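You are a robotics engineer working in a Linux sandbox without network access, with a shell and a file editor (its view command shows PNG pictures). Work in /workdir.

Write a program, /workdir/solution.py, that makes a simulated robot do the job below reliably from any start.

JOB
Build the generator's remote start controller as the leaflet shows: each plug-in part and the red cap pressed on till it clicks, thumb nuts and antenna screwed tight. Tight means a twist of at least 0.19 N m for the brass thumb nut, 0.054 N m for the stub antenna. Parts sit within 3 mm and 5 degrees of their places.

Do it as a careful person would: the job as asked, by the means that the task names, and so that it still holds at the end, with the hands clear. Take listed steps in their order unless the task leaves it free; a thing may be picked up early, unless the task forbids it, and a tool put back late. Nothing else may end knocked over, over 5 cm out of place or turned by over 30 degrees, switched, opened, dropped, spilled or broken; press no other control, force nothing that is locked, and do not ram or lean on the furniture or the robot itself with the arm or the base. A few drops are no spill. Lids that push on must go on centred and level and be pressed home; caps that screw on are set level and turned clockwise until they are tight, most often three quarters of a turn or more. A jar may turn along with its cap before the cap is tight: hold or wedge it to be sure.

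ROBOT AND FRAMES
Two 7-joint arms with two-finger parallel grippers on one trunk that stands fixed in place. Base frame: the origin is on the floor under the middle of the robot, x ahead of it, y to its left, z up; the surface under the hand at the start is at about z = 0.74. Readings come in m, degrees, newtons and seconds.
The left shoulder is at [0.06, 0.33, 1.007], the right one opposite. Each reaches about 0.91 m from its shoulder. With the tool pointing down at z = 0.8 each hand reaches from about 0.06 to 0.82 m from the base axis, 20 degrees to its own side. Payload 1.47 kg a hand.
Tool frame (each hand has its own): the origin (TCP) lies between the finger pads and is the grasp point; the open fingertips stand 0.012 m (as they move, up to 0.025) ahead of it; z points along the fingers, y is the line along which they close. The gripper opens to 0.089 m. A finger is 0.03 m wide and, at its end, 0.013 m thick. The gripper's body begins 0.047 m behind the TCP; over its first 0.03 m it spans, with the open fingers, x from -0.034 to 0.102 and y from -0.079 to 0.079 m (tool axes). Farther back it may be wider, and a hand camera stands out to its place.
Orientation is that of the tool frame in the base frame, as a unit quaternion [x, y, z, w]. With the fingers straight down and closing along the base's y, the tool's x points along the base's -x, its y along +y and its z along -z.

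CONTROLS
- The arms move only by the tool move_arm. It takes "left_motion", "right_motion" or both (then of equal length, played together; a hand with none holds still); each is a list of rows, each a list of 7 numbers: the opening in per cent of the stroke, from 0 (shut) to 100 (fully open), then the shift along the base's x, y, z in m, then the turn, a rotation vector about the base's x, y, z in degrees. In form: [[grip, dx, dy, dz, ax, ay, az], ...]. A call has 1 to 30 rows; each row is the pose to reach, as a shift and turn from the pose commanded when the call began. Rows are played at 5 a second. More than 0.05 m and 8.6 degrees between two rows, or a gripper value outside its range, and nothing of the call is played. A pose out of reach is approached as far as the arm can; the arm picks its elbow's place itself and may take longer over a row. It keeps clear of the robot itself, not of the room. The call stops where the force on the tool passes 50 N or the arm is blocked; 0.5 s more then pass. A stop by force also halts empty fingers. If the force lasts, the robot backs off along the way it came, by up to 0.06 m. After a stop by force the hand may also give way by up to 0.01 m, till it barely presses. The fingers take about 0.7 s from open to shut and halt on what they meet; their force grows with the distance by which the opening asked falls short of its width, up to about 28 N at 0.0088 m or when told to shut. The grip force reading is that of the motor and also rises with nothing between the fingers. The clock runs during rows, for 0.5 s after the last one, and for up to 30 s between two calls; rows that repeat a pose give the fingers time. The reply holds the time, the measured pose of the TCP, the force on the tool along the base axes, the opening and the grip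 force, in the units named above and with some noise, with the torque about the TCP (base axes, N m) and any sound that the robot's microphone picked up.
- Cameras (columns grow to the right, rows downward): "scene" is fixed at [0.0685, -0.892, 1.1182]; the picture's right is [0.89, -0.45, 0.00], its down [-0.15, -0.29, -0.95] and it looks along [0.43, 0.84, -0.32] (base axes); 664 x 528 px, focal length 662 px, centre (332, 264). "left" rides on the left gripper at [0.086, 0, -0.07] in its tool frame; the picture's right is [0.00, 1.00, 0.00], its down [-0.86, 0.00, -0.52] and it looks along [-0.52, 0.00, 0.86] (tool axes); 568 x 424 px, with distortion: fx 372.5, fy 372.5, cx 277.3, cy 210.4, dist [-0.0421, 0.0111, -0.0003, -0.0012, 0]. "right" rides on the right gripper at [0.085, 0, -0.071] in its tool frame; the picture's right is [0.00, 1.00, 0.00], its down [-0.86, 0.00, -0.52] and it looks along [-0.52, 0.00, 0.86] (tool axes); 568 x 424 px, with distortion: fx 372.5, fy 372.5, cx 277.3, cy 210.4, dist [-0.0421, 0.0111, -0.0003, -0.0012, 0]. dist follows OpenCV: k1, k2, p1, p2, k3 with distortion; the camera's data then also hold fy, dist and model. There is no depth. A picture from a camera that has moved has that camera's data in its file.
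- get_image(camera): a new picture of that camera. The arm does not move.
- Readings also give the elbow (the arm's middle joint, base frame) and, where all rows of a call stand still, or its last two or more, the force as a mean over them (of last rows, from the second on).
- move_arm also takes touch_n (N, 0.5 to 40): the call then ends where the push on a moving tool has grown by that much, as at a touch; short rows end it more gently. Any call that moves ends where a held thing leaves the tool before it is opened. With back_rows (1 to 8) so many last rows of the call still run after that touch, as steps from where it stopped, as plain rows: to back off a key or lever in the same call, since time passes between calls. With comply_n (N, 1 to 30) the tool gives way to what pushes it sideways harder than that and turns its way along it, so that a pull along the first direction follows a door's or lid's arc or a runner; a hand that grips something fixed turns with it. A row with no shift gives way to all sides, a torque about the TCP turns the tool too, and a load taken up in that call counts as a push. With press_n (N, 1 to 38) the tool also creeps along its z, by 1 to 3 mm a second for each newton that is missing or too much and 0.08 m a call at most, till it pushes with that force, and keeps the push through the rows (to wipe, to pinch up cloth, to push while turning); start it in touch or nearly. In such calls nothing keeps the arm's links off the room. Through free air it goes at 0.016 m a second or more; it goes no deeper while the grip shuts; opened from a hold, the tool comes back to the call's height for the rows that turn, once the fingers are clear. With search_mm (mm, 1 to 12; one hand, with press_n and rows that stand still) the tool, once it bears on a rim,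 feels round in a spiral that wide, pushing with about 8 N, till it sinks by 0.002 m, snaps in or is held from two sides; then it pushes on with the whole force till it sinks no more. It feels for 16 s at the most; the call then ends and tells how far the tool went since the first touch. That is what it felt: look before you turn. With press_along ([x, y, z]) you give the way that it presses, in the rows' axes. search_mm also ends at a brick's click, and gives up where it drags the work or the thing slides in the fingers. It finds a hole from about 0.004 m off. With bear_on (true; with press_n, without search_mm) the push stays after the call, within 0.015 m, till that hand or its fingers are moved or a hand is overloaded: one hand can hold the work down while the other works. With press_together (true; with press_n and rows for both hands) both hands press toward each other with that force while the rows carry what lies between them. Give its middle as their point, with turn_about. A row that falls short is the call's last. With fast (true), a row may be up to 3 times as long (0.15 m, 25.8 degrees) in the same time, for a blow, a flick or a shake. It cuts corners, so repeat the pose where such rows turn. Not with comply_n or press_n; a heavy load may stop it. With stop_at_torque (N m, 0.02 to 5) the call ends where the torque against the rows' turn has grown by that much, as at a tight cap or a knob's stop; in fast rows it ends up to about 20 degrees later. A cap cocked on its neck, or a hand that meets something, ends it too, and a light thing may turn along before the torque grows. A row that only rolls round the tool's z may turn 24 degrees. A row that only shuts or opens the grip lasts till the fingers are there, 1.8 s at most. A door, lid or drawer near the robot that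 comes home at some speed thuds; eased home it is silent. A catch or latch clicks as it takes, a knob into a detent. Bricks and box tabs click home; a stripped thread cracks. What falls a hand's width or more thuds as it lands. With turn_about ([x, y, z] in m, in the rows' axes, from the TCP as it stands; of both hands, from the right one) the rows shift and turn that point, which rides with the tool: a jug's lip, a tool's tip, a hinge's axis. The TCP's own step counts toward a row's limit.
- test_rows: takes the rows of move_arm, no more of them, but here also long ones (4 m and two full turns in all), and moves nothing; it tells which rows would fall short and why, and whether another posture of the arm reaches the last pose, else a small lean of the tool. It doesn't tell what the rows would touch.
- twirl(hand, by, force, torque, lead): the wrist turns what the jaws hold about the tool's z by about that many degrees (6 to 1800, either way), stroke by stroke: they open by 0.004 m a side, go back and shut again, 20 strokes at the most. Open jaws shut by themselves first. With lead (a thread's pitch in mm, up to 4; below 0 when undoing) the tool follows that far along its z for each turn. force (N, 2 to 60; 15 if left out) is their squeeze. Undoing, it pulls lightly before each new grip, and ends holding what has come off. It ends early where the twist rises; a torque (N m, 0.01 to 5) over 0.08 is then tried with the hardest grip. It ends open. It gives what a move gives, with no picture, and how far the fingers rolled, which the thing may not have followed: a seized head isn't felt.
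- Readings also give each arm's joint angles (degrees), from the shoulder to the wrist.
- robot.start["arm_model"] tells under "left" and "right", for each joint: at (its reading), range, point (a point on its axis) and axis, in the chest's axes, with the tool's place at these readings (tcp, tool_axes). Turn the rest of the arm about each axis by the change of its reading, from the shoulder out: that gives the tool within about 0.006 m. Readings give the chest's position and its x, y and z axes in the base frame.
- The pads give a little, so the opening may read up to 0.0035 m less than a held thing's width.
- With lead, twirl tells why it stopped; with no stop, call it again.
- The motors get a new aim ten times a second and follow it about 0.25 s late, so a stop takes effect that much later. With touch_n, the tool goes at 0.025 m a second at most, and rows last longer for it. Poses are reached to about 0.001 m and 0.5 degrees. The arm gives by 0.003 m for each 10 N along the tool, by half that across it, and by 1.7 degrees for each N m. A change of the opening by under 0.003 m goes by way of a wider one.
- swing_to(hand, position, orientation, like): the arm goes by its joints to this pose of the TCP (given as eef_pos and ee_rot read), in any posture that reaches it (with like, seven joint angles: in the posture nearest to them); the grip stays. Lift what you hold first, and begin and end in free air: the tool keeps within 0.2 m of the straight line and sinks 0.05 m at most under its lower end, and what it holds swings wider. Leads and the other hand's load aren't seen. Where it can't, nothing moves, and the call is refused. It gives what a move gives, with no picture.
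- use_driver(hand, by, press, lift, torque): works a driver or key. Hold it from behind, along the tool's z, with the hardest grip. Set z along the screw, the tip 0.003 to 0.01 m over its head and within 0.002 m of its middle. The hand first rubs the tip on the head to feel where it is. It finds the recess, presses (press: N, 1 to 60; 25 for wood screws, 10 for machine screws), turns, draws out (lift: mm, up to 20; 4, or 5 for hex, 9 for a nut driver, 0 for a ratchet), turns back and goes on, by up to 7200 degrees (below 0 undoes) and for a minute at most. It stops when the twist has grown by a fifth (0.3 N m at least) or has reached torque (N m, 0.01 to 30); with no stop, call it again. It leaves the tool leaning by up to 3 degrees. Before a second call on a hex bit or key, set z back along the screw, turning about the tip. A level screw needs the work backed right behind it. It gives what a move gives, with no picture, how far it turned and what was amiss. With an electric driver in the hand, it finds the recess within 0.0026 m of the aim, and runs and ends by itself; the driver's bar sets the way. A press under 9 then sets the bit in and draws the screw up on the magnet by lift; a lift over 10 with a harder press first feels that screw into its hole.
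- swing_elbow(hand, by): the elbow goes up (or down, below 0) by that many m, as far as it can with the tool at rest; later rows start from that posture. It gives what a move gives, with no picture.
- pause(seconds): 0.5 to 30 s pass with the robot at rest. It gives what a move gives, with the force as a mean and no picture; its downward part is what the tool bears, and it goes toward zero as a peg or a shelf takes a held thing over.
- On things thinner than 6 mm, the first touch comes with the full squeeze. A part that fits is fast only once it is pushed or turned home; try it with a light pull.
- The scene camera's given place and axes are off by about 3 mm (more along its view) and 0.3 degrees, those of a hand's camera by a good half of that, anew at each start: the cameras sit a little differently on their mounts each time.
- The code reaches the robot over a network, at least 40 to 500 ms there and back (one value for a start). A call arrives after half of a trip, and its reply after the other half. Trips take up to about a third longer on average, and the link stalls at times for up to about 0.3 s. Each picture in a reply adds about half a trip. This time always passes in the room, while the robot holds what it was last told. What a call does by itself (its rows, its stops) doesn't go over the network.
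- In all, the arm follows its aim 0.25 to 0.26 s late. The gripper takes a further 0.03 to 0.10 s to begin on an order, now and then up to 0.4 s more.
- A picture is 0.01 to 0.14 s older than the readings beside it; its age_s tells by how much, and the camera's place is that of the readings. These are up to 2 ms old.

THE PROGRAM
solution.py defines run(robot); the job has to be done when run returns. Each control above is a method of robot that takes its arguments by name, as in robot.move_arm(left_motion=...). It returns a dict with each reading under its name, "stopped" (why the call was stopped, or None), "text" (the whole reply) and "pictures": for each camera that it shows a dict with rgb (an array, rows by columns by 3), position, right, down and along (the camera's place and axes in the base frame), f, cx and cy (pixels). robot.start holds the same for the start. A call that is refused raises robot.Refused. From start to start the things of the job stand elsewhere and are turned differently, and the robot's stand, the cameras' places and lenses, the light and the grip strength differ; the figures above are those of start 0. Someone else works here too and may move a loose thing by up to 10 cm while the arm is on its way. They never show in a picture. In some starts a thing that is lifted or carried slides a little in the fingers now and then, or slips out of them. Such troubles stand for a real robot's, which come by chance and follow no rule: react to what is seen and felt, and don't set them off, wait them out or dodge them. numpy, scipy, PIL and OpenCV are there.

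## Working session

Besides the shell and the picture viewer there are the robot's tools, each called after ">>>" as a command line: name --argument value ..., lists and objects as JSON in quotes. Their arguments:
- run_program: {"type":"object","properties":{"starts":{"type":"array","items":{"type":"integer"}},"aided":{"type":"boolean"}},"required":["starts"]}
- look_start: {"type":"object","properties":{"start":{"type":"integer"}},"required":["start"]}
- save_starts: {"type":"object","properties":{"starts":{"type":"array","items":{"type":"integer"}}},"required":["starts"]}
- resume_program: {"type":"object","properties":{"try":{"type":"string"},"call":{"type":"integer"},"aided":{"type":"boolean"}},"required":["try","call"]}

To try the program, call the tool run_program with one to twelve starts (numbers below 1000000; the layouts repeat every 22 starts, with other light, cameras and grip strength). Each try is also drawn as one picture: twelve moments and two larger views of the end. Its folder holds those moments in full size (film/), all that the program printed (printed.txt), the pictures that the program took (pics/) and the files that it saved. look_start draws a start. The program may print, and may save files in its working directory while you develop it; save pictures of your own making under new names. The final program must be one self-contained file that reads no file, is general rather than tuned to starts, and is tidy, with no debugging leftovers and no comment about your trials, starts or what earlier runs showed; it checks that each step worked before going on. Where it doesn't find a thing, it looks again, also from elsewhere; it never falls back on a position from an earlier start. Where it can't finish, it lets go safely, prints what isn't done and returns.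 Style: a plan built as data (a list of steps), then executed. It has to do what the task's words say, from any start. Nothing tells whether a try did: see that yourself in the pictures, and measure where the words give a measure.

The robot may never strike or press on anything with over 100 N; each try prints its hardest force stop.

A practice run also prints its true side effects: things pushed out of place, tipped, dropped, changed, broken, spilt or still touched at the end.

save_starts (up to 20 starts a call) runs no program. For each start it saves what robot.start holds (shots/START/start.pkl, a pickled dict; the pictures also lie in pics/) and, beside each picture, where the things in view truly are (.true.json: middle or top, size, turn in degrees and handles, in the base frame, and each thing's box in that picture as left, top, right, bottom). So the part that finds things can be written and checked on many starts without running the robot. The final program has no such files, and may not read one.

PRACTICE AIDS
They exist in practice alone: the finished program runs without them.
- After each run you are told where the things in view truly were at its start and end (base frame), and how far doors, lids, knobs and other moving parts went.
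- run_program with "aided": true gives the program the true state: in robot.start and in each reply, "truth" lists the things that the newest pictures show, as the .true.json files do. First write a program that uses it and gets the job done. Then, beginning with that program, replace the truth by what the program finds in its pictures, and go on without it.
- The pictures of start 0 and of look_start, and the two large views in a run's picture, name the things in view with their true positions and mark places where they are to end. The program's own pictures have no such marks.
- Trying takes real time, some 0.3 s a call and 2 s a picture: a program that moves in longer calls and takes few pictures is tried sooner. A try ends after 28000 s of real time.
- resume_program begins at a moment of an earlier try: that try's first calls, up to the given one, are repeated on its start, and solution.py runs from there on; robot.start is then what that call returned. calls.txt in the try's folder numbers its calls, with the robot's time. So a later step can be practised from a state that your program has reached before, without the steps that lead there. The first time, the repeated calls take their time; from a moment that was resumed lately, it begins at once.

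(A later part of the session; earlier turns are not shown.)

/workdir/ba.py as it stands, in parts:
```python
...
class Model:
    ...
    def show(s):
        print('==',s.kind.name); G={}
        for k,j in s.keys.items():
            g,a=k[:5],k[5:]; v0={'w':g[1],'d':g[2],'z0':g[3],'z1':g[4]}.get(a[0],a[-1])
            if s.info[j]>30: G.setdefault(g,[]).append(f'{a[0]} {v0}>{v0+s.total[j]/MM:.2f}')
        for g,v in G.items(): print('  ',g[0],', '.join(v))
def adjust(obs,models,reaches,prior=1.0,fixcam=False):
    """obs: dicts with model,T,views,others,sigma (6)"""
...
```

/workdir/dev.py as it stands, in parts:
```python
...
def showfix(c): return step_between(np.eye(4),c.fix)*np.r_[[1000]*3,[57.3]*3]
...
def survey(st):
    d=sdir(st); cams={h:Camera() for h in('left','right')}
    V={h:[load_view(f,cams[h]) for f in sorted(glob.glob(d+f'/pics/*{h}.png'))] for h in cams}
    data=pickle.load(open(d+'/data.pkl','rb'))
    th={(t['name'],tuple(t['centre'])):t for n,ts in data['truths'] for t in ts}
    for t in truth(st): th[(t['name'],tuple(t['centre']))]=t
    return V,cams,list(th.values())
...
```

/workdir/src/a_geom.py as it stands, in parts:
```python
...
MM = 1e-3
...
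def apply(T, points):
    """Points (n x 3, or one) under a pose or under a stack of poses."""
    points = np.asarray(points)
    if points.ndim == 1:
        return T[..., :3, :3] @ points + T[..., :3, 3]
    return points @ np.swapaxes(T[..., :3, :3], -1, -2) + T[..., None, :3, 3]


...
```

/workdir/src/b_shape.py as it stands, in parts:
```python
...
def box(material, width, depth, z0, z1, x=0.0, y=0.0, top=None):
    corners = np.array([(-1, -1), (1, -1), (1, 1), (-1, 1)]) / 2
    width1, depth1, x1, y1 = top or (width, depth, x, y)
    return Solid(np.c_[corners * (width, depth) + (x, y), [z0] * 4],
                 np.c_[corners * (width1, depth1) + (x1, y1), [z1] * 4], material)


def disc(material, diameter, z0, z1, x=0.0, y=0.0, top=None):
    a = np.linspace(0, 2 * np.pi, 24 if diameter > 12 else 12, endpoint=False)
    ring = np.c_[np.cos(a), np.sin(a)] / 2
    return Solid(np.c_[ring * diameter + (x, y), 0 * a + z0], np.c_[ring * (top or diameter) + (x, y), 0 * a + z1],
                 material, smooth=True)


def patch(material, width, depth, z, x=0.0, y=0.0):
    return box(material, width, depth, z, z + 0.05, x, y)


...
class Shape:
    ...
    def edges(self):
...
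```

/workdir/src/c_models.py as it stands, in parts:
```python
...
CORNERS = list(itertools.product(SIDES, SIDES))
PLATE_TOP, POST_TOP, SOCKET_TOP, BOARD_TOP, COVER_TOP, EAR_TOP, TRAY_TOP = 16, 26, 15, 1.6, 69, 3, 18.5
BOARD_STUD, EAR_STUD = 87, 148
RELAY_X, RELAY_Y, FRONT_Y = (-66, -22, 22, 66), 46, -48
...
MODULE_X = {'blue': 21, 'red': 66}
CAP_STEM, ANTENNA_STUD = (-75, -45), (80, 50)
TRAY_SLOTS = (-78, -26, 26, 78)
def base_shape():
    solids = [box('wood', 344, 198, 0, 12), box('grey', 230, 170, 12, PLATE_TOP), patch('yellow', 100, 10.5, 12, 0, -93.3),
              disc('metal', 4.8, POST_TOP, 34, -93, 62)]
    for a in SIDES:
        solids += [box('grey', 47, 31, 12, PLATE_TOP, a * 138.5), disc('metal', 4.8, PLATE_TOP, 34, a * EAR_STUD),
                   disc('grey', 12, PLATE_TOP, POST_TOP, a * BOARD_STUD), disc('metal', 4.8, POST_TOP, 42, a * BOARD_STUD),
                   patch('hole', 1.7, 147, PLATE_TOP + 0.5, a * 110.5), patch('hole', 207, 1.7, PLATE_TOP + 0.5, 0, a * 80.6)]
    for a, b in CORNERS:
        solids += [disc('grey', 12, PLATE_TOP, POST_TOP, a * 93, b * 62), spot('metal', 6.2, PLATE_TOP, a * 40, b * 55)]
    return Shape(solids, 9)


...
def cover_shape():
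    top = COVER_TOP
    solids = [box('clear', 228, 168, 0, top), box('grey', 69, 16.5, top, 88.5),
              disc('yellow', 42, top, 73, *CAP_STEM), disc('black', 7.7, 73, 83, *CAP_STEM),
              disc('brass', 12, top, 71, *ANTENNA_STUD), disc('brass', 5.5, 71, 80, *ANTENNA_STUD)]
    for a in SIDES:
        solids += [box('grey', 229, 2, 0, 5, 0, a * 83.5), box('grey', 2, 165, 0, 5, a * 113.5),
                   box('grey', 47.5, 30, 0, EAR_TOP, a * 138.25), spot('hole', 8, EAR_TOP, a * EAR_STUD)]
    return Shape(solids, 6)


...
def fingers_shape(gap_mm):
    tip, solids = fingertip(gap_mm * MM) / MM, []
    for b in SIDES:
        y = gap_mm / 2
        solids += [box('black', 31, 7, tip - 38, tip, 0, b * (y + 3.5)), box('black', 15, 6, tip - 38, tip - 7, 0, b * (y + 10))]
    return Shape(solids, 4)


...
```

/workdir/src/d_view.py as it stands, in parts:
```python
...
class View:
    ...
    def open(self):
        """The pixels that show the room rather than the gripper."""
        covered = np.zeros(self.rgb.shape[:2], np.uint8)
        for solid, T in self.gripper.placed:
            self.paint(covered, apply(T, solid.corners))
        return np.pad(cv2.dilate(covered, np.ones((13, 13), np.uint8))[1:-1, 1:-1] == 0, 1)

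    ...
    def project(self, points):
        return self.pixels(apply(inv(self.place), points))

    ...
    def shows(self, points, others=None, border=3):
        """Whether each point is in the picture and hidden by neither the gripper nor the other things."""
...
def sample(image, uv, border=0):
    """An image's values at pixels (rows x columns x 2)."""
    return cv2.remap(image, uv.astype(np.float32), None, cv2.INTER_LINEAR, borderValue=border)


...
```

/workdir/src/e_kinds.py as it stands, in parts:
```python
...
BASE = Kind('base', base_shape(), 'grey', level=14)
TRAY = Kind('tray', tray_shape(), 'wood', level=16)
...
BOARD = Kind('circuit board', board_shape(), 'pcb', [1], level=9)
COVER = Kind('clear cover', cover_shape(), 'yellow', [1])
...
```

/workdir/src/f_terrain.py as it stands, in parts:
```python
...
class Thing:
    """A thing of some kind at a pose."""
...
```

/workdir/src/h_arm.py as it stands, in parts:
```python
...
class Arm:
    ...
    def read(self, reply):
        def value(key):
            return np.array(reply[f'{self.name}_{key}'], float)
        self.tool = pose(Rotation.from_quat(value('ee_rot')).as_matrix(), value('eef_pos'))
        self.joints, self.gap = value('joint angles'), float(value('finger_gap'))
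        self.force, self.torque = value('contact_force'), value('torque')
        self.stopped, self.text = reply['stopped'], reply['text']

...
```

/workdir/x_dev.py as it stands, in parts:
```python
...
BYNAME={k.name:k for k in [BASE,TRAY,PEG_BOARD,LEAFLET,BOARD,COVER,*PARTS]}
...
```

```bash
cd /workdir && cat x_survey2.py x_t1.py x_t2.py t2.py t3.py t4.py fake.py; ls runs
```

```text
def run(robot):
    spy=Spy(robot); st=Station(spy); base=rough_world(st)
    b=base.T[:3,3]
    out=[]
    for arm in (st.right,st.left):
        s=arm.side
        views=[((0,0,0.015),0.26,50,0),((0,0,0.015),0.25,48,-s*90),((0,0,0.015),0.26,65,-s*165),((0,0,0.015),0.27,62,s*50),
               ((-0.04,s*0.2,0),0.34,62,0),((0.19,s*0.2,0),0.34,60,0),((0.19,s*0.42,0),0.34,60,0),((-0.04,s*0.42,0),0.34,62,0),
               ((0.0,s*0.36,0),0.34,58,-s*90),((0.2,s*0.3,0),0.33,55,-s*70),((0.16,0,0),0.28,60,-s*60)]
        for d,reach,el,az in views:
            try:
                v=st.look_at(arm,b+d,reach,el,az)
                if v is None: log('no view',d,az)
            except Trouble as e: log('TROUBLE',e)
    st.park(st.left)
    pickle.dump(dict(pics=spy.pics,truths=spy.truths,start={k:v for k,v in robot.start.items() if k!='pictures'}),open('data.pkl','wb'))
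    log('cpu',time.process_time(),'real',time.time()-T0)
def run(robot):
    spy,S=known_world(robot,Hands)
    base,board=S.things[:2]; arm=S.left
    # touch the table with shut fingers
    for a in (S.right,S.left):
        S.inspect(a,base); log('base',a.name,mm(base.T))
        a.set_opening(0)
        T=pose(rot(Y,180),apply(base.T,(-0.02*a.side,0.02,0.016+0.025+0.012)))
        S.travel(a,shift(z=0.04)@T); a.move(T); a.move_by(-0.02*Z,touch_n=2,speed=0.008)
        log('TOUCH',a.name,'tip-plate',(a.tool[2,3]-fingertip(0)-base.T[2,3]-0.016)*1e3,a.force)
        a.move_by(0.06*Z); a.set_opening(STROKE)
    views=S.inspect(arm,board); shot(views[0],[board],'board')
    g=choose_grip(arm,S.terrain(board),board,(base.T@shift(z=POST_TOP*MM))[None]); log(vars(g))
    S.pick(board,g)
    h0=arm.hold; v=arm.picture(); S.measure_hold(arm,v); log('hold change',mm(inv(h0)@arm.hold)); shot(v,[board],'held')
    S.travel(arm,base.T@shift(z=POST_TOP*MM+0.045)@inv(arm.hold))
    arm.move(base.T@shift(z=POST_TOP*MM+0.022)@inv(arm.hold),rest=2)
    h0=arm.hold; v=arm.picture(); S.measure_hold(arm,v); log('hold change',mm(inv(h0)@arm.hold))
    b0=base.T; S.refit_level(base,[v]); log('base change',mm(inv(b0)@base.T)); shot(v,[board,base],'hover')
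    arm.move(base.T@shift(z=POST_TOP*MM+0.019)@inv(arm.hold),rest=2)
    arm.move(base.T@shift(z=POST_TOP*MM-0.004)@inv(arm.hold),speed=0.015,touch_n=4)
    log('rel',mm(inv(base.T)@arm.tool@arm.hold))
    S.release(arm,5*MM)
    v=S.inspect(arm,board); log('rel after',mm(inv(base.T)@board.T)); shot(v[0],[board,base],'placed')
    arm.play(np.zeros((1,6)))
    save(S,spy,'board')
def run(robot):
    spy,S=restore(robot,'board',Hands)
    base,board=S.things[:2]; a=S.right
    tray=[t for t in S.things if t.kind is TRAY][0]
    p=np.array([0.52,-0.56,0.74])
    for gap,ty,tx in ((0,0,0),(30,0,0),(60,0,0),(88.9,0,0),(30,-25,0),(30,-50,0),(30,25,0),(30,0,25)):
        R=rot(Z,-90)@rot(Y,180)@rot(Y,ty)@rot(X,tx)
        low=apply(pose(R),fingers_shape(round(gap)).corners)[:,2].min()
        T=pose(R,p+Z*(0.007-low))
        try:
            S.travel(a,shift(z=0.04)@T); a.set_opening(gap*MM); a.settle(T); a.move_by(-0.012*Z,touch_n=2,speed=0.005)
            log('TIP',gap,ty,tx,'gap',a.gap,'model low above table',(apply(a.tool,fingers_shape(round(gap)).corners)[:,2].min()-0.74)*1e3,'tcp',(a.tool[2,3]-0.74)*1e3,bool(a.stopped))
            a.move_by(0.05*Z)
        except Trouble as e: log('TIP',gap,ty,tx,e)
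    rel=[t for t in S.things if t.kind is RELAY and tilt_of(t.T)<5]
    todo=[(rel[0],0,0,'plain'),(rel[1],1,0,'search'),(rel[2],2,2,'search')]+[(t,0,0,'search') for t in S.things if t.kind in (BLOCKS['green'],MODULES['blue'])]
    for n,(t,k,off,how) in enumerate(todo):
        a.set_opening(STROKE)
        T0=t.T; views=S.inspect(a,t); log('PART',t.name,mm(t.T),'moved',mm(inv(T0)@t.T),t.fit.odds,t.fit.support); shot(views[0],[t],f'{n}a'); shot(views[1],[t],f'{n}b')
        g=choose_grip(a,S.terrain(t),t,board.T@seat(t.kind,k)@t.kind.symmetries); log('GRIP',mm(g.pose),g.width,g.slack)
        rel_goal=inv(board.T)@g.goal
        S.pick(t,g)
        h0=a.hold; v=a.picture(); S.measure_hold(a,v); log('hold change',mm(a.hold@inv(h0))); shot(v,[t],f'{n}c')
        blade=-t.shape.low[2]
        S.travel(a,shift(z=0.06)@g.goal@inv(a.hold))
        a.settle(shift(z=blade+0.008)@g.goal@inv(a.hold))
        h0=a.hold; v=a.picture(); S.measure_hold(a,v); log('hold change',mm(a.hold@inv(h0)))
        b0=board.T; board.T=fit_edges(board.shape,board.T,[v],(6,4,3,2,2),S.around(board),LEVEL*(1,1,5,1,1,1)); log('board change',mm(inv(b0)@board.T),board.T[2,3]); shot(v,[t,board],f'{n}d')
        goal=board.T@rel_goal
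        a.settle(shift(x=off*MM,z=blade+0.003)@goal@inv(a.hold))
        def where(tag): log('AT',tag,mm(inv(goal)@a.tool@a.hold))
        where('hover')
        a.move_by(-(blade+0.006)*Z,speed=0.008,touch_n=3); where('touch')
        if how=='plain':
            for f in (10,20,30):
                a.play(np.zeros((6,6)),press_n=f,press_along=[0,0,-1]); where(f)
        else:
            a.play(np.zeros((2,6)),press_n=30,search_mm=4,press_along=[0,0,-1]); where('search')
        a.move_by(0.004*Z,speed=0.005,touch_n=4); where('pull')
        S.release(a,2*MM); v=a.picture(); T0=t.T
        t.T=fit_edges(t.shape,t.T,[v],(6,4,3,2,2),None,NEAR); log('AFTER',mm(inv(goal)@t.T)); shot(v,[t,board],f'{n}e')
        t.fitted=True
    a.play(np.zeros((1,6)))
    save(S,spy,'relays')
exec(open('dev.py').read())
from multiprocessing import Pool
def one(st):
    V,cams,th=survey(st); o=[]
    t0=time.time()
    for h in V: learn_colours(cams[h],V[h][:1])
    T,s=locate_large(BASE,[Evidence(v) for v in [V['right'][0],V['left'][0],V['right'][4]]],0.74,GRID[...,0]>0)
    r={}; o+=[st,round(s,2)]
    for h in ('right','left'):
        T=calibrate(BASE.shape,T,V[h][1:5]); a,b=edge_support(BASE.shape,T,V[h][1:5])
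        balance_colours(cams[h],Thing(BASE,T),V[h][1:5]); learn_colours(cams[h],V[h])
        r[h]=(T,cams[h].fix,cams[h].balance); o+=[round(a/b,2)]
    things=[Thing(BASE,T)]
    views=[v for h in V for v in (V[h][0],*V[h][5:])]
    ev=[Evidence(v,things) for v in views]
    L=apply(inv(T),GRID); on=(abs(L[...,0])<0.61)&(L[...,1]>-0.13)
    for k in (BOARD,COVER):
        P,s=locate_large(k,ev,0.7408,on&(Terrain(0.74,things).height(GRID,5)<0.742)); things.append(Thing(k,P))
        t=[t for t in th if t['name']==k.name][0]; o+=['| err',((things[-1].centre-t['centre'])*1e3).round()[:2],round((yaw_of(P)-t['yaw']+180)%360-180,1),round(s,2)]
    for k in (LEAFLET,TRAY,PEG_BOARD):
        free=on&(Terrain(0.74,things).height(GRID,5)<0.742)
        P,s=locate_large(k,ev,0.7408,free); things.append(Thing(k,P))
        if k is LEAFLET:
            Q=apply(inv(P),GRID); on&=(Q[...,1]<0)|(abs(Q[...,0])>0.3)
        rel=inv(T)@P
        o+=['|',k.name[:4],(rel[:2,3]*1e3).round(),round(yaw_of(rel)),round(s,2)]
    print(*o,round(time.time()-t0),flush=True)
    r['things']=[(t.name,t.T) for t in things]
    return r
with Pool(2) as p: out=p.map(one,range(22),1)
pickle.dump(out,open('cal.pkl','wb'))
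exec(open('dev.py').read())
from multiprocessing import Pool
WANT=[k for k in PARTS for _ in range(k.count)]
def short(n): return ''.join(w[0] for w in n.split())
def one(st):
    V,cams,th,things=scene(st)
    t0=time.time()
    L=apply(inv(things[0].T),GRID); on=(abs(L[...,0])<0.6)&(L[...,1]>-0.135)&(L[...,1]<0.45)
    on&=Terrain(0.74,[t for t in things if t.kind in (LEAFLET,COVER,BOARD)]).height(GRID)<0.7412
    found,guesses=find_parts(WANT,[v for h in V for v in V[h]],0.7408,things,on)
    o=[]
    for f in found:
        c=[t for t in th if t['name']==f.name]; e=dt=dy=0
        if c:
            t=min(c,key=lambda t:np.linalg.norm(f.centre-t['centre'])); e=np.linalg.norm(f.centre-t['centre'])*1e3
            if not(f.kind is NUT and e>25):
                dt=tilt_of(f.T)-t['tilt']; per=360/len(f.kind.symmetries); dy=0 if f.kind.round or t['tilt']>60 and f.kind not in FUSES.values() else (yaw_of(f.T@turn(Z,0))-t['yaw']+per/2)%per-per/2
                if t['tilt']>60: dy=0
            else: e=0
        if e>2.5 or abs(dt)>6 or abs(dy)>5 or f.fit.odds<0.5 or f.fit.support<0.3: o.append(f'{short(f.name)} e{e:.0f} tilt{tilt_of(f.T):.0f}/{t["tilt"] if c else -1} dy{dy:.0f} o{f.fit.odds:.1f} s{f.fit.support:.2f}')
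    print(st,len(found),len(guesses),' | '.join(o),round(time.time()-t0),flush=True)
    G=[]
    for k,f in guesses:
        c=apply(f.T,k.shape.middle); ts=[t for t in th if t['name']==k.name]
        e=min([np.linalg.norm(c-t['centre']) for t in ts],default=1)
        G.append((k.name,c,e,f.merit,f.odds,f.area,f.support))
    pickle.dump(G,open(f'/tmp/g{st}.pkl','wb'))
    return [(f.name,f.T) for f in found]
sts=[int(a) for a in sys.argv[1:]] or range(22)
with Pool(2) as p: out=p.map(one,sts,1)
P=pickle.load(open('parts.pkl','rb')) if os.path.exists('parts.pkl') else {}
P.update(zip(sts,out)); pickle.dump(P,open('parts.pkl','wb'))
exec(open('dev.py').read())
from multiprocessing import Pool
class R: pass
def seat(kind,k=0):
    if kind is RELAY: return shift(RELAY_X[k]*MM,RELAY_Y*MM,SOCKET_TOP*MM)
    for D,Xs,y in ((FUSES,FUSE_X,0),(BLOCKS,BLOCK_X,FRONT_Y),(MODULES,MODULE_X,FRONT_Y)):
        for c,kk in D.items():
            if kk is kind: return shift(Xs[c]*MM,y*MM,SOCKET_TOP*MM)
def short(n): return ''.join(w[0] for w in n.split())
def one(st):
    r=R(); r.start=pickle.load(open(f'shots/{st}/start.pkl','rb')); S=Station(r); S.table=0.7408
    S.things=[Thing(BYNAME[n],T) for n,T in pickle.load(open('cal.pkl','rb'))[st]['things']+pickle.load(open('parts.pkl','rb'))[st]]
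    base,board=S.things[:2]; board.T=base.T@shift(z=POST_TOP*MM)
    o=[]; t0=time.time(); nr=0
    for kind in PARTS[:9]:
        for t in [t for t in S.things if t.kind is kind]:
            goals=board.T@seat(kind,nr)@kind.symmetries; nr+=kind is RELAY
            up=0
            g=choose_grip(S.right,S.terrain(t),t,goals)
            if not g: up=1; g=choose_grip(S.right,S.terrain(t),t,shift(z=5*MM)@goals)
            o.append(short(t.name)+(f' {g.lean}{"^"*up}/{g.firmness:.1f}/{g.merit:.1f}' if g else ' NONE'))
            t.T=goals[0]
    print(st,' | '.join(o),round(time.time()-t0),flush=True)
with Pool(2) as p: out=p.map(one,[int(a) for a in sys.argv[1:]] or range(22),1)
# a kinematic stand-in for the robot, to catch slips of the pen before a real try
import pickle,sys,os,numpy as np,runpy
st=int(sys.argv[1]); d=f'/tmp/fake_start{st}'; os.makedirs(d,exist_ok=True); os.chdir(d)
S=runpy.run_path('/workdir/solution.py'); globals().update({k:v for k,v in S.items() if not k.startswith('__')})
class Fake:
    class Refused(Exception): pass
    def __init__(s):
        s.start=pickle.load(open(f'/workdir/shots/{st}/start.pkl','rb')); s.a={h:Arm(s,h) for h in('left','right')}; s.t=0
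    def rep(s):
        r=dict(stopped=None,text='',time_s=round(s.t,1))
        for h,a in s.a.items():
            r.update({h+'_eef_pos':a.tool[:3,3],h+'_ee_rot':Rotation.from_matrix(a.tool[:3,:3]).as_quat(),h+'_joint angles':a.joints,h+'_finger_gap':a.gap,h+'_contact_force':[0,0,0],h+'_torque':[0,0,0],h+'_grasp_force':0})
        return r
    def move_arm(s,left_motion=None,right_motion=None,**kw):
        for h,m in(('left',left_motion),('right',right_motion)):
            if m:
                assert len(m)<=30
                a=s.a[h]; T0=a.tool
                for r in m:
                    a.tool=nudge(T0,np.r_[r[1:4],np.radians(r[4:])]); q,ok=a.kinematics.inverse(a.tool[None],a.joints,10); a.joints=q[0]
                a.gap=r[0]/100*STROKE; s.t+=0.2*len(m)+0.7
        return s.rep()
    def swing_to(s,hand,position,orientation,like):
        a=s.a[hand]; a.tool=pose(Rotation.from_quat(orientation).as_matrix(),position); s.t+=1.2+np.abs(a.joints-like).max()/50; a.joints=np.array(like); return s.rep()
    def get_image(s,camera):
        p=dict(s.start['pictures'][camera]); T=s.a[camera].tool@s.a[camera].mount
        p.update(position=T[:3,3],right=T[:3,0],down=T[:3,1],along=T[:3,2]); return dict(text='',pictures={camera:p})
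S['run'](Fake())
003_start0
004_start0
004_start1
004_start17
004_start3
005_start0
005_start16
005_start17
005_start19
005_start20
005_start21
006_start22
006_start44
006_start66
006_start88
007_start44
007_start66
008_start0
008_start17
009_start0
009_start1
009_start10
009_start17
009_start2
009_start3
009_start4
009_start5
009_start6
009_start7
009_start8
009_start9
010_start11
010_start12
010_start13
010_start14
010_start15
010_start16
010_start18
010_start19
010_start20
010_start21
011_start13
011_start15
011_start3
011_start7
012_start3
```

>>> look_start --start 3

```text
time_s: 0.0
left_eef_pos: [0.4522, 0.0989, 1.0025]
left_ee_rot: [0.0, 1.0, 0.0, 0.0]
left_contact_force: [0.8, -0.3, 0.4]
left_torque: [0.01, -0.02, 0.0]
left_finger_gap: 0.0886
left_grasp_force: 0.0
left_joint angles: [27.3, -4.0, 3.1, 115.5, 0.2, 68.4, -149.6]
left_elbow: [0.0887, 0.3115, 1.3003]
right_eef_pos: [0.4105, -0.3328, 1.0292]
right_ee_rot: [-0.001, 1.0, 0.0, 0.0]
right_contact_force: [0.4, 0.4, 0.6]
right_torque: [0.01, -0.02, -0.02]
right_finger_gap: 0.0886
right_grasp_force: 0.1
right_joint angles: [63.2, -41.9, -47.4, 129.0, -29.7, 83.3, -152.0]
right_elbow: [0.0162, -0.4994, 1.2484]
chest position: [-0.0001, 0.0, 1.0068]
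chest axes: [[1.0, 0.0004, 0.0], [-0.0004, 1.0, 0.0], [0.0, 0.0, 1.0]]
pictures: runs/013_start3/pics/000_scene.png, runs/013_start3/pics/000_right.png, runs/013_start3/pics/000_left.png
```

View /workdir/runs/013_start3/pics/000_scene.png

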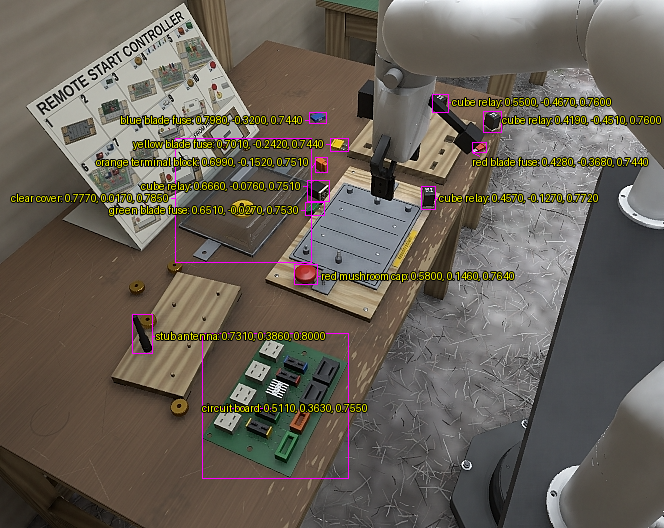

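```bash
cd /workdir && cat ba.py | head -80; cat t6.py; cat runs/012_start3/log.txt | sed -n 1,5p; cat mont.py; python3 -c "
import json
for t in json.load(open('shots/3/pics/000_scene.true.json'))['things']: print(t)
" | cut -c1-400 | head -30
```

```text
# bundle adjustment of the models' sizes (development only)
exec(open('dev.py').read())
_s=open('src/b_shape.py').read().replace("lighter, outline]","lighter, outline, self.solids.index(solid)]").replace("outline_only=rows[:, 15] > 0","outline_only=rows[:, 15] > 0, solid=rows[:, 16].astype(int)")
_ns=dict(globals()); exec(_s,_ns); Shape=_ns['Shape']
exec(open('src/d_view.py').read().replace("SimpleNamespace(points=apply(place, local),","SimpleNamespace(seen=seen, points=apply(place, local),").split('def sample')[1].join(['def sample','']))
class Model:
    def __init__(s,kind):
        s.kind=kind; s.shape=Shape(kind.shape.solids,kind.shape.pitch/MM); s.keys={}; s.map=[]
        for so in s.shape.solids:
            lo,hi=so.corners.min(0)/MM,so.corners.max(0)/MM; c=(lo+hi)/2; d=hi-lo
            mat='col' if so.material in('yellow','green','red','blue') and kind is BOARD and d[1]<3 else so.material
            g=(mat,*d.round(1)[:2].tolist(),round(lo[2],1),round(hi[2],1)); rnd=len(so.corners)>8
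            k=lambda *a:s.keys.setdefault(g+a,len(s.keys))
            sg=lambda v:0 if abs(v)<0.01 else np.sign(v)
            s.map.append([(k('x',round(abs(c[0]),1)),sg(c[0])),(k('y',round(abs(c[1]),1)),sg(c[1])),(k('w'),1),(k('w' if rnd else 'd'),1),(k('z0' if d[2]>0.1 else 'z1'),1),(k('z1'),1)])
        s.total=np.zeros(len(s.keys)); s.info=0*s.total
    def disp(s,P,idx):
        D=np.zeros((len(P),3,len(s.keys)))
        for i in np.unique(idx):
            m=idx==i; so=s.shape.solids[i]; lo,hi=so.corners.min(0),so.corners.max(0); u=(P[m]-lo)/(hi-lo); M=s.map[i]
            for (j,sg),ax,val in zip(M,(0,1,0,1,2,2),(1,1,u[:,0]-0.5,u[:,1]-0.5,1-u[:,2],u[:,2])): D[m,ax,j]+=sg*val
        return D
    def update(s,step):
        new=[]
        for i,so in enumerate(s.shape.solids):
            c=(so.corners+s.disp(so.corners,np.full(len(so.corners),i))@step)/MM; n=len(c)//2
            if so.flat:
                ax=np.argmin(np.ptp(so.corners,axis=0)); c[:,ax]=c[:,ax].mean()+(so.corners[:,ax]-so.corners[:,ax].mean())/MM
            new.append(_ns['Solid'](c[:n],c[n:],so.material,n>4))
        s.shape=Shape(new,s.shape.pitch/MM); s.total+=step
    def show(s):
        print('==',s.kind.name); G={}
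        for k,j in s.keys.items():
            g,a=k[:5],k[5:]; v0={'w':g[1],'d':g[2],'z0':g[3],'z1':g[4]}.get(a[0],a[-1])
            if s.info[j]>30: G.setdefault(g,[]).append(f'{a[0]} {v0}>{v0+s.total[j]/MM:.2f}')
        for g,v in G.items(): print('  ',g[0],', '.join(v))
def adjust(obs,models,reaches,prior=1.0,fixcam=False):
    """obs: dicts with model,T,views,others,sigma (6)"""
    cams=list(dict.fromkeys(v.camera for o in obs for v in o['views']))
    off={}; n=0
    for m in models: off[m]=n; n+=len(m.keys)
    for c in cams: off[c]=n; n+=6
    for o in obs: o['o']=n; n+=6; o.setdefault('T0',o['T'])
    for it,reach in enumerate(reaches):
        H=np.zeros((n,n)); g=np.zeros(n); sup=np.zeros(2)
        for o in obs:
            m=o['model']; T=o['T']
            for v in o['views']:
                a=edge_matches(m.shape,T,v,abs(reach),o.get('others'))
                if not a: continue
                D=m.disp(m.shape.edges.points[a.seen],m.shape.edges.solid[a.seen])
                pc=pose_columns(a,v,T[:3,3])
                J=np.hstack([np.einsum('ni,nik->nk',pc[:,:3]@T[:3,:3],D),-a.pull,-np.cross(a.local,a.pull),pc])
                sl=np.r_[off[m]+np.arange(len(m.keys)),off[v.camera]+np.arange(6),o['o']+np.arange(6)]
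                H[np.ix_(sl,sl)]+=J.T@(J*a.weight[:,None]); g[sl]+=J.T@(a.weight*a.miss)
                sup+=np.sum(a.length*a.strength*np.exp(-0.5*(a.miss/0.8)**2)),a.length.sum()
        def pri(i,sig,want):
            sl=i+np.arange(len(sig)); H[sl,sl]+=1/np.asarray(sig)**2; g[sl]+=want/np.asarray(sig)**2
        for m in models:
            m.info=np.diag(H)[off[m]:off[m]+len(m.keys)]*MM**2
            sig=np.full(len(m.keys),prior*MM*0.3 if reach>0 else 1e-7)
            for k,j in m.keys.items():
                if k[5]=='z0' and k[3]==0 and m.kind.large: sig[j]=1e-7
            pri(off[m],sig,-m.total)
        for c in cams: pri(off[c],[1e-7]*6 if fixcam else [0.001]*3+[0.002]*3,0 if fixcam else step_between(c.fix,np.eye(4)))
        for o in obs: pri(o['o'],o['sigma'],step_between(o['T'],o['T0']))
        st=np.linalg.solve(H,g)
        for m in models: m.update(st[off[m]:off[m]+len(m.keys)]*(1.5 if reach>0 and it<len(reaches)-2 else 1))
        for c in cams: c.fix=c.fix@nudge(np.eye(4),st[off[c]:off[c]+6])
        for o in obs: o['T']=nudge(o['T'],st[o['o']:o['o']+6])
        print(reach,round(sup[0]/sup[1],3),end='; ',flush=True)
    print()
exec(open('ba.py').read())
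C=pickle.load(open('cal.pkl','rb'))
M={k:Model(k) for k in (BASE,BOARD,COVER,TRAY)}
obs=[]; CAMS={}
for st in range(0,22):
    if st in (1,8,12,17,18,10,4,20): continue
    V,cams,th=survey(st); CAMS[st]=cams
    for h in cams: cams[h].fix=C[st][h][1]
    things=[Thing(BYNAME[n],T) for n,T in C[st]['things']]
    for t in things:
        if t.kind in M:
            T=t.T.copy(); T[2,3]=0.74
            vs=[]
            for h in V:
                c=sorted(V[h],key=lambda v:-v.shows(apply(T,t.shape.edges.points[::10])).mean()/np.linalg.norm(v.eye-t.centre))
                vs+=[v for v in c[:4 if t.kind is BASE else 3] if np.linalg.norm(v.eye-t.centre)<0.42]
            obs.append(dict(model=M[t.kind],T=T,views=vs,sigma=[0.01,0.01,1e-6,1e-6,1e-6,0.1]))
adjust(obs,list(M.values()),(-3,4,4,3,3,3,2,2,2,2))
for m in M.values(): m.show()
for st in CAMS: print(st,[(showfix(c)[:3]).round(1).tolist() for c in CAMS[st].values()])
print(np.mean([showfix(c) for st in CAMS for c in CAMS[st].values()],0),np.std([showfix(c) for st in CAMS for c in CAMS[st].values()],0))
pickle.dump({st:{h:c.fix for h,c in CAMS[st].items()} for st in CAMS},open('fix2.pkl','wb'))
def level(V,T,xr,yr,zs):
    xs,ys=np.meshgrid(np.arange(*xr,0.7),np.arange(*yr,0.7)); sc=[]
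    for z in zs:
        P=apply(T,np.stack([xs,ys,0*xs+z],-1).reshape(-1,3)*MM); ims=[]
        for v in V:
            if np.linalg.norm(v.eye-P.mean(0))>0.45 or not v.shows(apply(T,np.array([[x,y,zs[0]] for x in xr for y in yr])*MM),None,15).all(): continue
            im=sample(v.rgb,v.project(P).reshape(*xs.shape,2)).astype(np.float32).mean(2); im=cv2.GaussianBlur(im,None,1)-cv2.GaussianBlur(im,None,5); ims.append(im/im.std())
        if len(ims)<3: return None
        sc.append(np.mean(ims,0).std())
    return round(float(zs[np.argmax(sc)]),1),len(ims),round(float(max(sc)),2)
for st in list(CAMS)[:9]:
    V,cams,th=survey(st)
    for h in cams: cams[h].fix=CAMS[st][h].fix
    V=V['left']+V['right']; D={n:T.copy() for n,T in C[st]['things']}
    for T in D.values(): T[2,3]=0.74
    zs=np.arange(-4,4,0.25)
    print(st,'table',level(V,D['base'],(-60,60),(-130,-112),zs),'ply',level(V,D['base'],(125,168),(25,90),zs+12),'plate',level(V,D['base'],(-70,70),(-65,65),zs+17),'tray',level(V,D['tray'],(-90,90),(20,58),zs+18),'peg',level(V,D['peg board'],(-90,90),(-20,20),zs+18))
56 swing l 124.2  p [300.0, 450.2, 1041.2] F [-0.5, 0.7, 0.2] T [0.01, 0.04, -0.01] g 33.6 0.0
57 swing r 129.5  p [519.9, -560.5, 810.9] F [0.1, -0.1, 0.2] T [0.0, 0.01, 0.0] g 88.6 0.2
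58 move_ r 131.1 {'n': 1, 'to': [0, 0.0, 0.0, 0.0, 0.0, 0.0, 0.0]} p [519.8, -560.4, 811.1] F [-0.1, -0.1, 0.6] T [0.0, -0.01, 0.02] g 0.0 22.8
59 move_ r 132.1 {'n': 2, 'to': [0, 0.2, 0.4, -39.8, -0.0, -0.2, 0.0]} p [522.5, -558.5, 770.9] F [0.5, -0.9, -0.8] T [0.03, 0.06, 0.0] g 0.0 23.1
60 move_ r 133.0 {'n': 1, 'to': [0, -2.5, -1.5, 0.4, -0.0, -0.2, -0.2]} p [518.4, -560.4, 771.9] F [1.6, -0.1, -0.1] T [0.01, 0.02, 0.04] g 0.0 23.1
import cv2, numpy as np, sys
def mont(files,out,cols=2,scale=1.6,rot=False,label=True):
    ims=[]
    for f in files:
        im=cv2.imread(f) if isinstance(f,str) else f
        if rot: im=im[::-1,::-1].copy()
        im=cv2.resize(im,None,fx=scale,fy=scale,interpolation=cv2.INTER_CUBIC if scale>1 else cv2.INTER_AREA)
        if label and isinstance(f,str): cv2.putText(im,f.split('/')[-1],(5,15),0,0.5,(0,255,255),1)
        ims.append(im)
    h=max(i.shape[0] for i in ims); w=max(i.shape[1] for i in ims)
    ims=[np.pad(i,((0,h-i.shape[0]),(0,w-i.shape[1]),(0,0))) for i in ims]
    while len(ims)%cols: ims.append(np.zeros_like(ims[0]))
    cv2.imwrite(out,np.vstack([np.hstack(ims[i:i+cols]) for i in range(0,len(ims),cols)]))
if __name__=='__main__':
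    mont(sys.argv[5:],sys.argv[1],int(sys.argv[2]),float(sys.argv[3]),int(sys.argv[4]))
{'name': 'circuit board', 'centre': [0.511, 0.363, 0.755], 'size': [0.2, 0.14, 0.03], 'yaw': -88.0, 'tilt': 0, 'foot_top_z': [0.74, 0.77], 'box': [202, 333, 348, 478]}
{'name': 'clear cover', 'centre': [0.777, 0.017, 0.785], 'size': [0.324, 0.169, 0.09], 'yaw': -92.0, 'tilt': 0, 'foot_top_z': [0.74, 0.83], 'box': [175, 138, 311, 262]}
{'name': 'cube relay', 'centre': [0.457, -0.127, 0.772], 'size': [0.022, 0.028, 0.04], 'yaw': -153.0, 'tilt': 0, 'foot_top_z': [0.752, 0.792], 'box': [421, 186, 435, 209]}
{'name': 'cube relay', 'centre': [0.419, -0.451, 0.76], 'size': [0.022, 0.028, 0.04], 'yaw': 60.0, 'tilt': 0, 'foot_top_z': [0.74, 0.78], 'box': [483, 111, 501, 132]}
{'name': 'cube relay', 'centre': [0.55, -0.467, 0.76], 'size': [0.022, 0.028, 0.04], 'yaw': 74.0, 'tilt': 0, 'foot_top_z': [0.74, 0.78], 'box': [432, 94, 448, 112]}
{'name': 'cube relay', 'centre': [0.666, -0.076, 0.751], 'size': [0.022, 0.028, 0.04], 'yaw': 53.0, 'tilt': 90, 'foot_top_z': [0.74, 0.761], 'box': [307, 180, 329, 201]}
{'name': 'yellow blade fuse', 'centre': [0.701, -0.242, 0.744], 'size': [0.009, 0.03, 0.033], 'yaw': 6.0, 'tilt': 87, 'foot_top_z': [0.738, 0.749], 'box': [330, 138, 348, 151]}
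{'name': 'green blade fuse', 'centre': [0.651, -0.027, 0.753], 'size': [0.009, 0.03, 0.033], 'yaw': -180.0, 'tilt': 122, 'foot_top_z': [0.74, 0.765], 'box': [305, 202, 324, 215]}
{'name': 'red blade fuse', 'centre': [0.428, -0.368, 0.744], 'size': [0.009, 0.03, 0.033], 'yaw': -121.0, 'tilt': 87, 'foot_top_z': [0.738, 0.749], 'box': [472, 142, 486, 152]}
{'name': 'blue blade fuse', 'centre': [0.798, -0.32, 0.744], 'size': [0.009, 0.03, 0.033], 'yaw': 150.0, 'tilt': 87, 'foot_top_z': [0.738, 0.749], 'box': [309, 112, 326, 123]}
{'name': 'green terminal block', 'centre': [0.595, -0.198, 0.753], 'size': [0.03, 0.015, 0.026], 'yaw': 113.0, 'tilt': 0, 'foot_top_z': [0.74, 0.766]}
{'name': 'orange terminal block', 'centre': [0.699, -0.152, 0.751], 'size': [0.023, 0.015, 0.026], 'yaw': -45.0, 'tilt': 90, 'foot_top_z': [0.74, 0.763], 'box': [315, 157, 327, 172]}
{'name': 'blue wireless module', 'centre': [0.683, -0.487, 0.75], 'size': [0.036, 0.026, 0.021], 'yaw': -104.0, 'tilt': 0, 'foot_top_z': [0.74, 0.761]}
{'name': 'red timer module', 'centre': [0.7, -0.377, 0.752], 'size': [0.036, 0.026, 0.021], 'yaw': 66.0, 'tilt': 79, 'foot_top_z': [0.737, 0.767]}
{'name': 'stub antenna', 'centre': [0.731, 0.386, 0.8], 'size': [0.014, 0.014, 0.085], 'yaw': -80.0, 'tilt': 0, 'foot_top_z': [0.758, 0.843], 'box': [132, 314, 152, 353]}
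{'name': 'red mushroom cap', 'centre': [0.58, 0.146, 0.764], 'size': [0.038, 0.038, 0.024], 'yaw': 18.0, 'tilt': 0, 'foot_top_z': [0.752, 0.776], 'box': [294, 264, 317, 284]}
```

```bash
cd /workdir && cp -r src old/src_$(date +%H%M) && python3 - <<'E'
s=open('src/c_models.py').read()
s=s.replace("PLATE_TOP, POST_TOP, SOCKET_TOP, BOARD_TOP, COVER_TOP, EAR_TOP, TRAY_TOP = 16, 26, 15, 1.6, 69, 3, 18.5\nBOARD_STUD, EAR_STUD = 87, 148","PLATE_TOP, POST_TOP, SOCKET_TOP, BOARD_TOP, COVER_TOP, EAR_TOP, TRAY_TOP = 18, 28, 16.2, 2.2, 70, 3, 20\nBOARD_STUD, EAR_STUD = 87, 148")
s=s.replace("CAP_STEM, ANTENNA_STUD = (-75, -45), (80, 50)","CAP_STEM, ANTENNA_STUD = (-75, -45.5), (80, 49.5)")
s=s.replace("box('wood', 344, 198, 0, 12), box('grey', 230, 170, 12, PLATE_TOP), patch('yellow', 100, 10.5, 12, 0, -93.3),\n              disc('metal', 4.8, POST_TOP, 34, -93, 62)]","box('wood', 348, 199, 0, 12), box('grey', 230, 170, 12, PLATE_TOP), patch('yellow', 100, 10.5, 12, 0, -93.3),\n              disc('metal', 4.8, POST_TOP, 36, -93, 62)]")
s=s.replace("disc('metal', 4.8, PLATE_TOP, 34, a * EAR_STUD)","disc('metal', 4.8, PLATE_TOP, 35.5, a * EAR_STUD)").replace("disc('metal', 4.8, POST_TOP, 42, a * BOARD_STUD)","disc('metal', 4.8, POST_TOP, 43.5, a * BOARD_STUD)")
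s=s.replace("box('grey', 69, 16.5, top, 88.5),\n              disc('yellow', 42, top, 73, *CAP_STEM), disc('black', 7.7, 73, 83, *CAP_STEM),\n              disc('brass', 12, top, 71, *ANTENNA_STUD), disc('brass', 5.5, 71, 80, *ANTENNA_STUD)]","box('grey', 68.5, 16.2, top, 90),\n              disc('yellow', 42, top, 74.9, *CAP_STEM), disc('black', 7.7, 74.9, 84.4, *CAP_STEM),\n              disc('brass', 12, top, 72.5, *ANTENNA_STUD), disc('brass', 5.5, 72.5, 81.5, *ANTENNA_STUD)]")
s=s.replace("box('black', 15, 6, tip - 38, tip - 7, 0, b * (y + 10))","box('black', 15, 6, tip - 38, tip - 3, 0, b * (y + 10))")
open('src/c_models.py','w').write(s)
E
cat > t6.py <<'E'
exec(open('ba.py').read().replace("if k[5]=='z0' and k[3]==0 and m.kind.large: sig[j]=1e-7","if k[5]=='z0' and k[3]==0 and m.kind.large or k[5]=='z1' and (m.kind is BASE and k[4] in (12,18,28) or m.kind is BOARD and k[4] in (16.2,30) and k[0] in ('cream','metal','black')): sig[j]=1e-7"))
C=pickle.load(open('cal.pkl','rb')); F=pickle.load(open('fix2.pkl','rb'))
M={k:Model(k) for k in (BASE,BOARD,COVER,TRAY)}
obs=[]; CAMS={}
for st in F:
    V,cams,th=survey(st); CAMS[st]=cams
    for h in cams: cams[h].fix=F[st][h]
    things=[Thing(BYNAME[n],T) for n,T in C[st]['things']]
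    for t in things:
        if t.kind in M:
            T=t.T.copy(); T[2,3]=0.74
            vs=[]
            for h in V:
                c=sorted(V[h],key=lambda v:-v.shows(apply(T,t.shape.edges.points[::10])).mean()/np.linalg.norm(v.eye-t.centre))
                vs+=[v for v in c[:4 if t.kind is BASE else 3] if np.linalg.norm(v.eye-t.centre)<0.42]
            obs.append(dict(model=M[t.kind],T=T,views=vs,sigma=[0.01,0.01,1e-6,1e-6,1e-6,0.1]))
adjust(obs,list(M.values()),(-5,-4,-4,-3,-3,-3,3,3,3,2,2,2,2))
for m in M.values(): m.show()
print(np.mean([showfix(c) for st in CAMS for c in CAMS[st].values()],0),np.std([showfix(c) for st in CAMS for c in CAMS[st].values()],0))
pickle.dump({st:{h:c.fix for h,c in CAMS[st].items()} for st in CAMS},open('fix3.pkl','wb'))
def level(V,T,xr,yr,zs):
    xs,ys=np.meshgrid(np.arange(*xr,0.7),np.arange(*yr,0.7)); sc=[]
    for z in zs:
        P=apply(T,np.stack([xs,ys,0*xs+z],-1).reshape(-1,3)*MM); ims=[]
        for v in V:
            if np.linalg.norm(v.eye-P.mean(0))>0.45 or not v.shows(apply(T,np.array([[x,y,zs[0]] for x in xr for y in yr])*MM),None,15).all(): continue
            im=sample(v.rgb,v.project(P).reshape(*xs.shape,2)).astype(np.float32).mean(2); im=cv2.GaussianBlur(im,None,1)-cv2.GaussianBlur(im,None,5); ims.append(im/im.std())
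        if len(ims)<3: return None
        sc.append(np.mean(ims,0).std())
    return round(float(zs[np.argmax(sc)]),1),len(ims),round(float(max(sc)),2)
for st in list(CAMS)[:9]:
    V,cams,th=survey(st)
    for h in cams: cams[h].fix=CAMS[st][h].fix
    V=V['left']+V['right']; D={n:T.copy() for n,T in C[st]['things']}
    for T in D.values(): T[2,3]=0.74
    zs=np.arange(-4,4,0.25)
    print(st,'table',level(V,D['base'],(-60,60),(-130,-112),zs),'ply',level(V,D['base'],(125,168),(25,90),zs+12),'plate',level(V,D['base'],(-70,70),(-65,65),zs+17),'tray',level(V,D['tray'],(-90,90),(20,58),zs+18),'peg',level(V,D['peg board'],(-90,90),(-20,20),zs+18))
E
time python3 t6.py
```

```text
-5 0.428; -4 0.613; -4 0.666; -3 0.695; -3 0.699; -3 0.701; 3 0.702; 3 0.731; 3 0.737; 2 0.755; 2 0.754; 2 0.759; 2 0.765; 
== base
   wood w 348.0>348.96, d 199.0>199.33, z0 0.0>0.00, z1 12.0>12.00
   grey w 230.0>230.33, d 170.0>170.36, z0 12.0>12.08, z1 18.0>18.00
   yellow y 93.3>93.63, w 100.0>100.38, d 10.5>12.20, z1 12.0>12.00
   metal x 93.0>93.03, y 62.0>62.23, w 4.8>4.70, z0 28.0>27.94, z1 36.0>35.37
   grey x 138.5>138.31, w 47.0>47.17, d 31.0>31.27, z0 12.0>12.92, z1 18.0>18.00
   metal x 148.0>147.83, w 4.8>4.58, z0 18.0>17.87, z1 35.5>35.18
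   grey x 87.0>86.95, w 12.0>12.02, z0 18.0>18.17, z1 28.0>28.00, x 93.0>92.96, y 62.0>61.98
   metal x 87.0>87.06, w 4.8>5.59, z0 28.0>28.30, z1 43.5>43.09
   hole x 110.5>110.44, w 1.7>1.86, d 147.0>147.81, z1 18.6>18.20
   hole y 80.6>80.41, w 207.0>207.67, d 1.7>1.85, z1 18.6>18.37
   metal x 40.0>40.02, y 55.0>54.93, w 6.2>5.81, z1 18.0>18.00
== circuit board
   pcb w 200.0>199.68, d 140.0>138.98, z0 0.0>-0.00, z1 2.2>2.25
   metal w 24.0>24.16, d 26.0>25.98, z0 2.2>2.73, z1 30.0>30.00
   any x 87.0>87.02, w 8.0>8.06, z1 2.2>2.15, x 93.0>92.94, y 62.0>61.92
   cream x 66.0>66.00, y 46.0>45.94, w 27.5>27.60, d 29.8>29.88, z0 2.2>2.92, z1 16.2>16.20, x 22.0>22.00
   hole x 71.6>71.60, y 39.0>38.99, w 5.6>5.66, d 2.0>2.26, z1 16.2>15.87, y 53.0>52.94, x 60.4>60.37, x 27.6>27.62, x 16.4>16.39
   black x 58.0>58.01, w 13.2>12.94, z0 2.2>2.53, z1 16.2>16.20, x 33.0>33.04
   col x 58.0>58.01, y 16.4>16.28, w 13.2>13.50, d 1.7>2.15, z0 2.2>2.96, z1 16.2>16.64, x 33.0>33.02
   hole x 58.0>58.00, y 8.0>7.98, w 2.1>2.31, d 9.0>9.03, z1 16.2>15.68, x 33.0>33.02
   green x 66.0>65.97, y 48.0>47.95, w 38.1>38.17, d 17.8>17.69, z0 2.2>2.54, z1 16.2>16.18
   hole x 66.0>65.99, y 48.0>47.99, w 27.4>27.56, d 9.2>9.32, z1 16.2>15.89
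   orange x 24.0>23.98, y 48.0>47.93, w 30.5>30.69, d 17.8>17.83, z0 2.2>2.88, z1 16.2>16.27
   hole x 24.0>24.00, y 48.0>47.97, w 19.8>19.71, d 9.2>8.95, z1 16.2>15.70
   black x 21.0>21.05, y 48.0>47.95, w 39.7>39.85, d 27.7>27.81, z0 2.2>2.95, z1 16.2>16.20, x 66.0>65.97
   hole x 21.0>21.02, y 40.0>39.99, w 25.7>25.69, d 2.9>2.90, z1 16.2>15.96, x 66.0>66.03
   hole x 21.0>21.05, y 56.0>55.97, w 15.6>15.64, d 2.9>2.96, z1 16.2>15.96, x 66.0>66.05
== clear cover
   grey w 68.5>68.25, d 16.2>16.04, z0 70.0>70.70, z1 90.0>88.96
   yellow x 75.0>74.94, y 45.5>45.13, w 42.0>41.79, z0 70.0>70.14, z1 74.9>74.79
   black x 75.0>75.01, y 45.5>45.05, w 7.7>7.60, z0 74.9>75.11, z1 84.4>84.36
   brass x 80.0>80.00, y 49.5>49.93, w 12.0>13.10, z0 70.0>70.31, z1 72.5>72.77
   brass x 80.0>79.46, y 49.5>49.88, w 5.5>4.79, z0 72.5>73.01, z1 81.5>81.10
   grey y 83.5>82.98, w 229.0>227.69, d 2.0>2.10, z0 0.0>-0.00, z1 5.0>6.14
   grey x 113.5>113.06, w 2.0>1.98, z0 0.0>0.00, z1 5.0>5.83
   grey x 138.2>137.78, w 47.5>47.86, d 30.0>29.80, z0 0.0>0.00, z1 3.0>3.59
   hole x 148.0>146.98, w 8.0>8.29, z1 3.0>3.60
== tray
   wood w 220.0>219.89, d 220.0>219.83, z0 1.0>2.40, z1 20.0>19.87
   slot x 78.0>78.02, y 75.0>74.90, w 17.3>17.48, d 16.9>17.00, z1 20.0>19.51, x 26.0>25.99
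   slot x 78.0>78.03, w 2.7>2.88, d 25.8>25.85, z1 20.0>19.42, x 26.0>25.93
   slot x 80.0>79.97, y 75.0>75.05, w 28.1>28.23, d 9.3>9.55, z1 20.0>19.42
   slot x 28.0>28.02, y 75.0>75.00, w 20.3>20.51, d 9.3>9.59, z1 20.0>19.44
   slot x 23.0>23.03, y 75.0>74.91, w 25.6>25.79, d 19.1>19.26, z1 20.0>19.36, x 80.0>79.99
[ 0.07   0.901 -1.183 -0.026  0.003 -0.027] [1.249 1.25  1.86  0.135 0.115 0.103]
0 table (0.2, 6, 0.98) ply (12.0, 4, 0.96) plate (17.5, 10, 0.68) tray (19.2, 3, 0.83) peg (17.2, 4, 0.79)
2 table (0.0, 8, 0.99) ply (11.5, 4, 0.94) plate (17.8, 9, 0.76) tray None peg None
3 table (0.2, 6, 0.98) ply (11.2, 3, 0.98) plate (17.5, 9, 0.79) tray (20.0, 3, 0.83) peg (18.5, 3, 1.0)
5 table (0.0, 9, 0.97) ply (11.8, 5, 0.64) plate (17.5, 9, 0.69) tray (19.8, 3, 1.0) peg (17.8, 3, 1.0)
6 table (0.0, 6, 0.97) ply (11.8, 3, 0.96) plate (17.5, 8, 0.79) tray None peg (19.2, 3, 0.97)
7 table (0.2, 9, 0.96) ply (12.0, 6, 0.56) plate (17.5, 9, 0.76) tray (20.0, 3, 1.0) peg (18.0, 3, 1.0)
9 table (1.2, 5, 0.98) ply (11.8, 3, 0.97) plate (17.5, 8, 0.75) tray None peg (17.5, 3, 1.0)
11 table (0.2, 9, 0.75) ply (12.2, 4, 0.8) plate (17.8, 9, 0.67) tray None peg None
13 table (0.0, 5, 0.91) ply (11.5, 7, 0.83) plate (17.0, 9, 0.77) tray (20.0, 3, 0.84) peg (18.2, 3, 1.0)
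real	1m17.569s
user	1m16.188s
sys	0m1.192s
```

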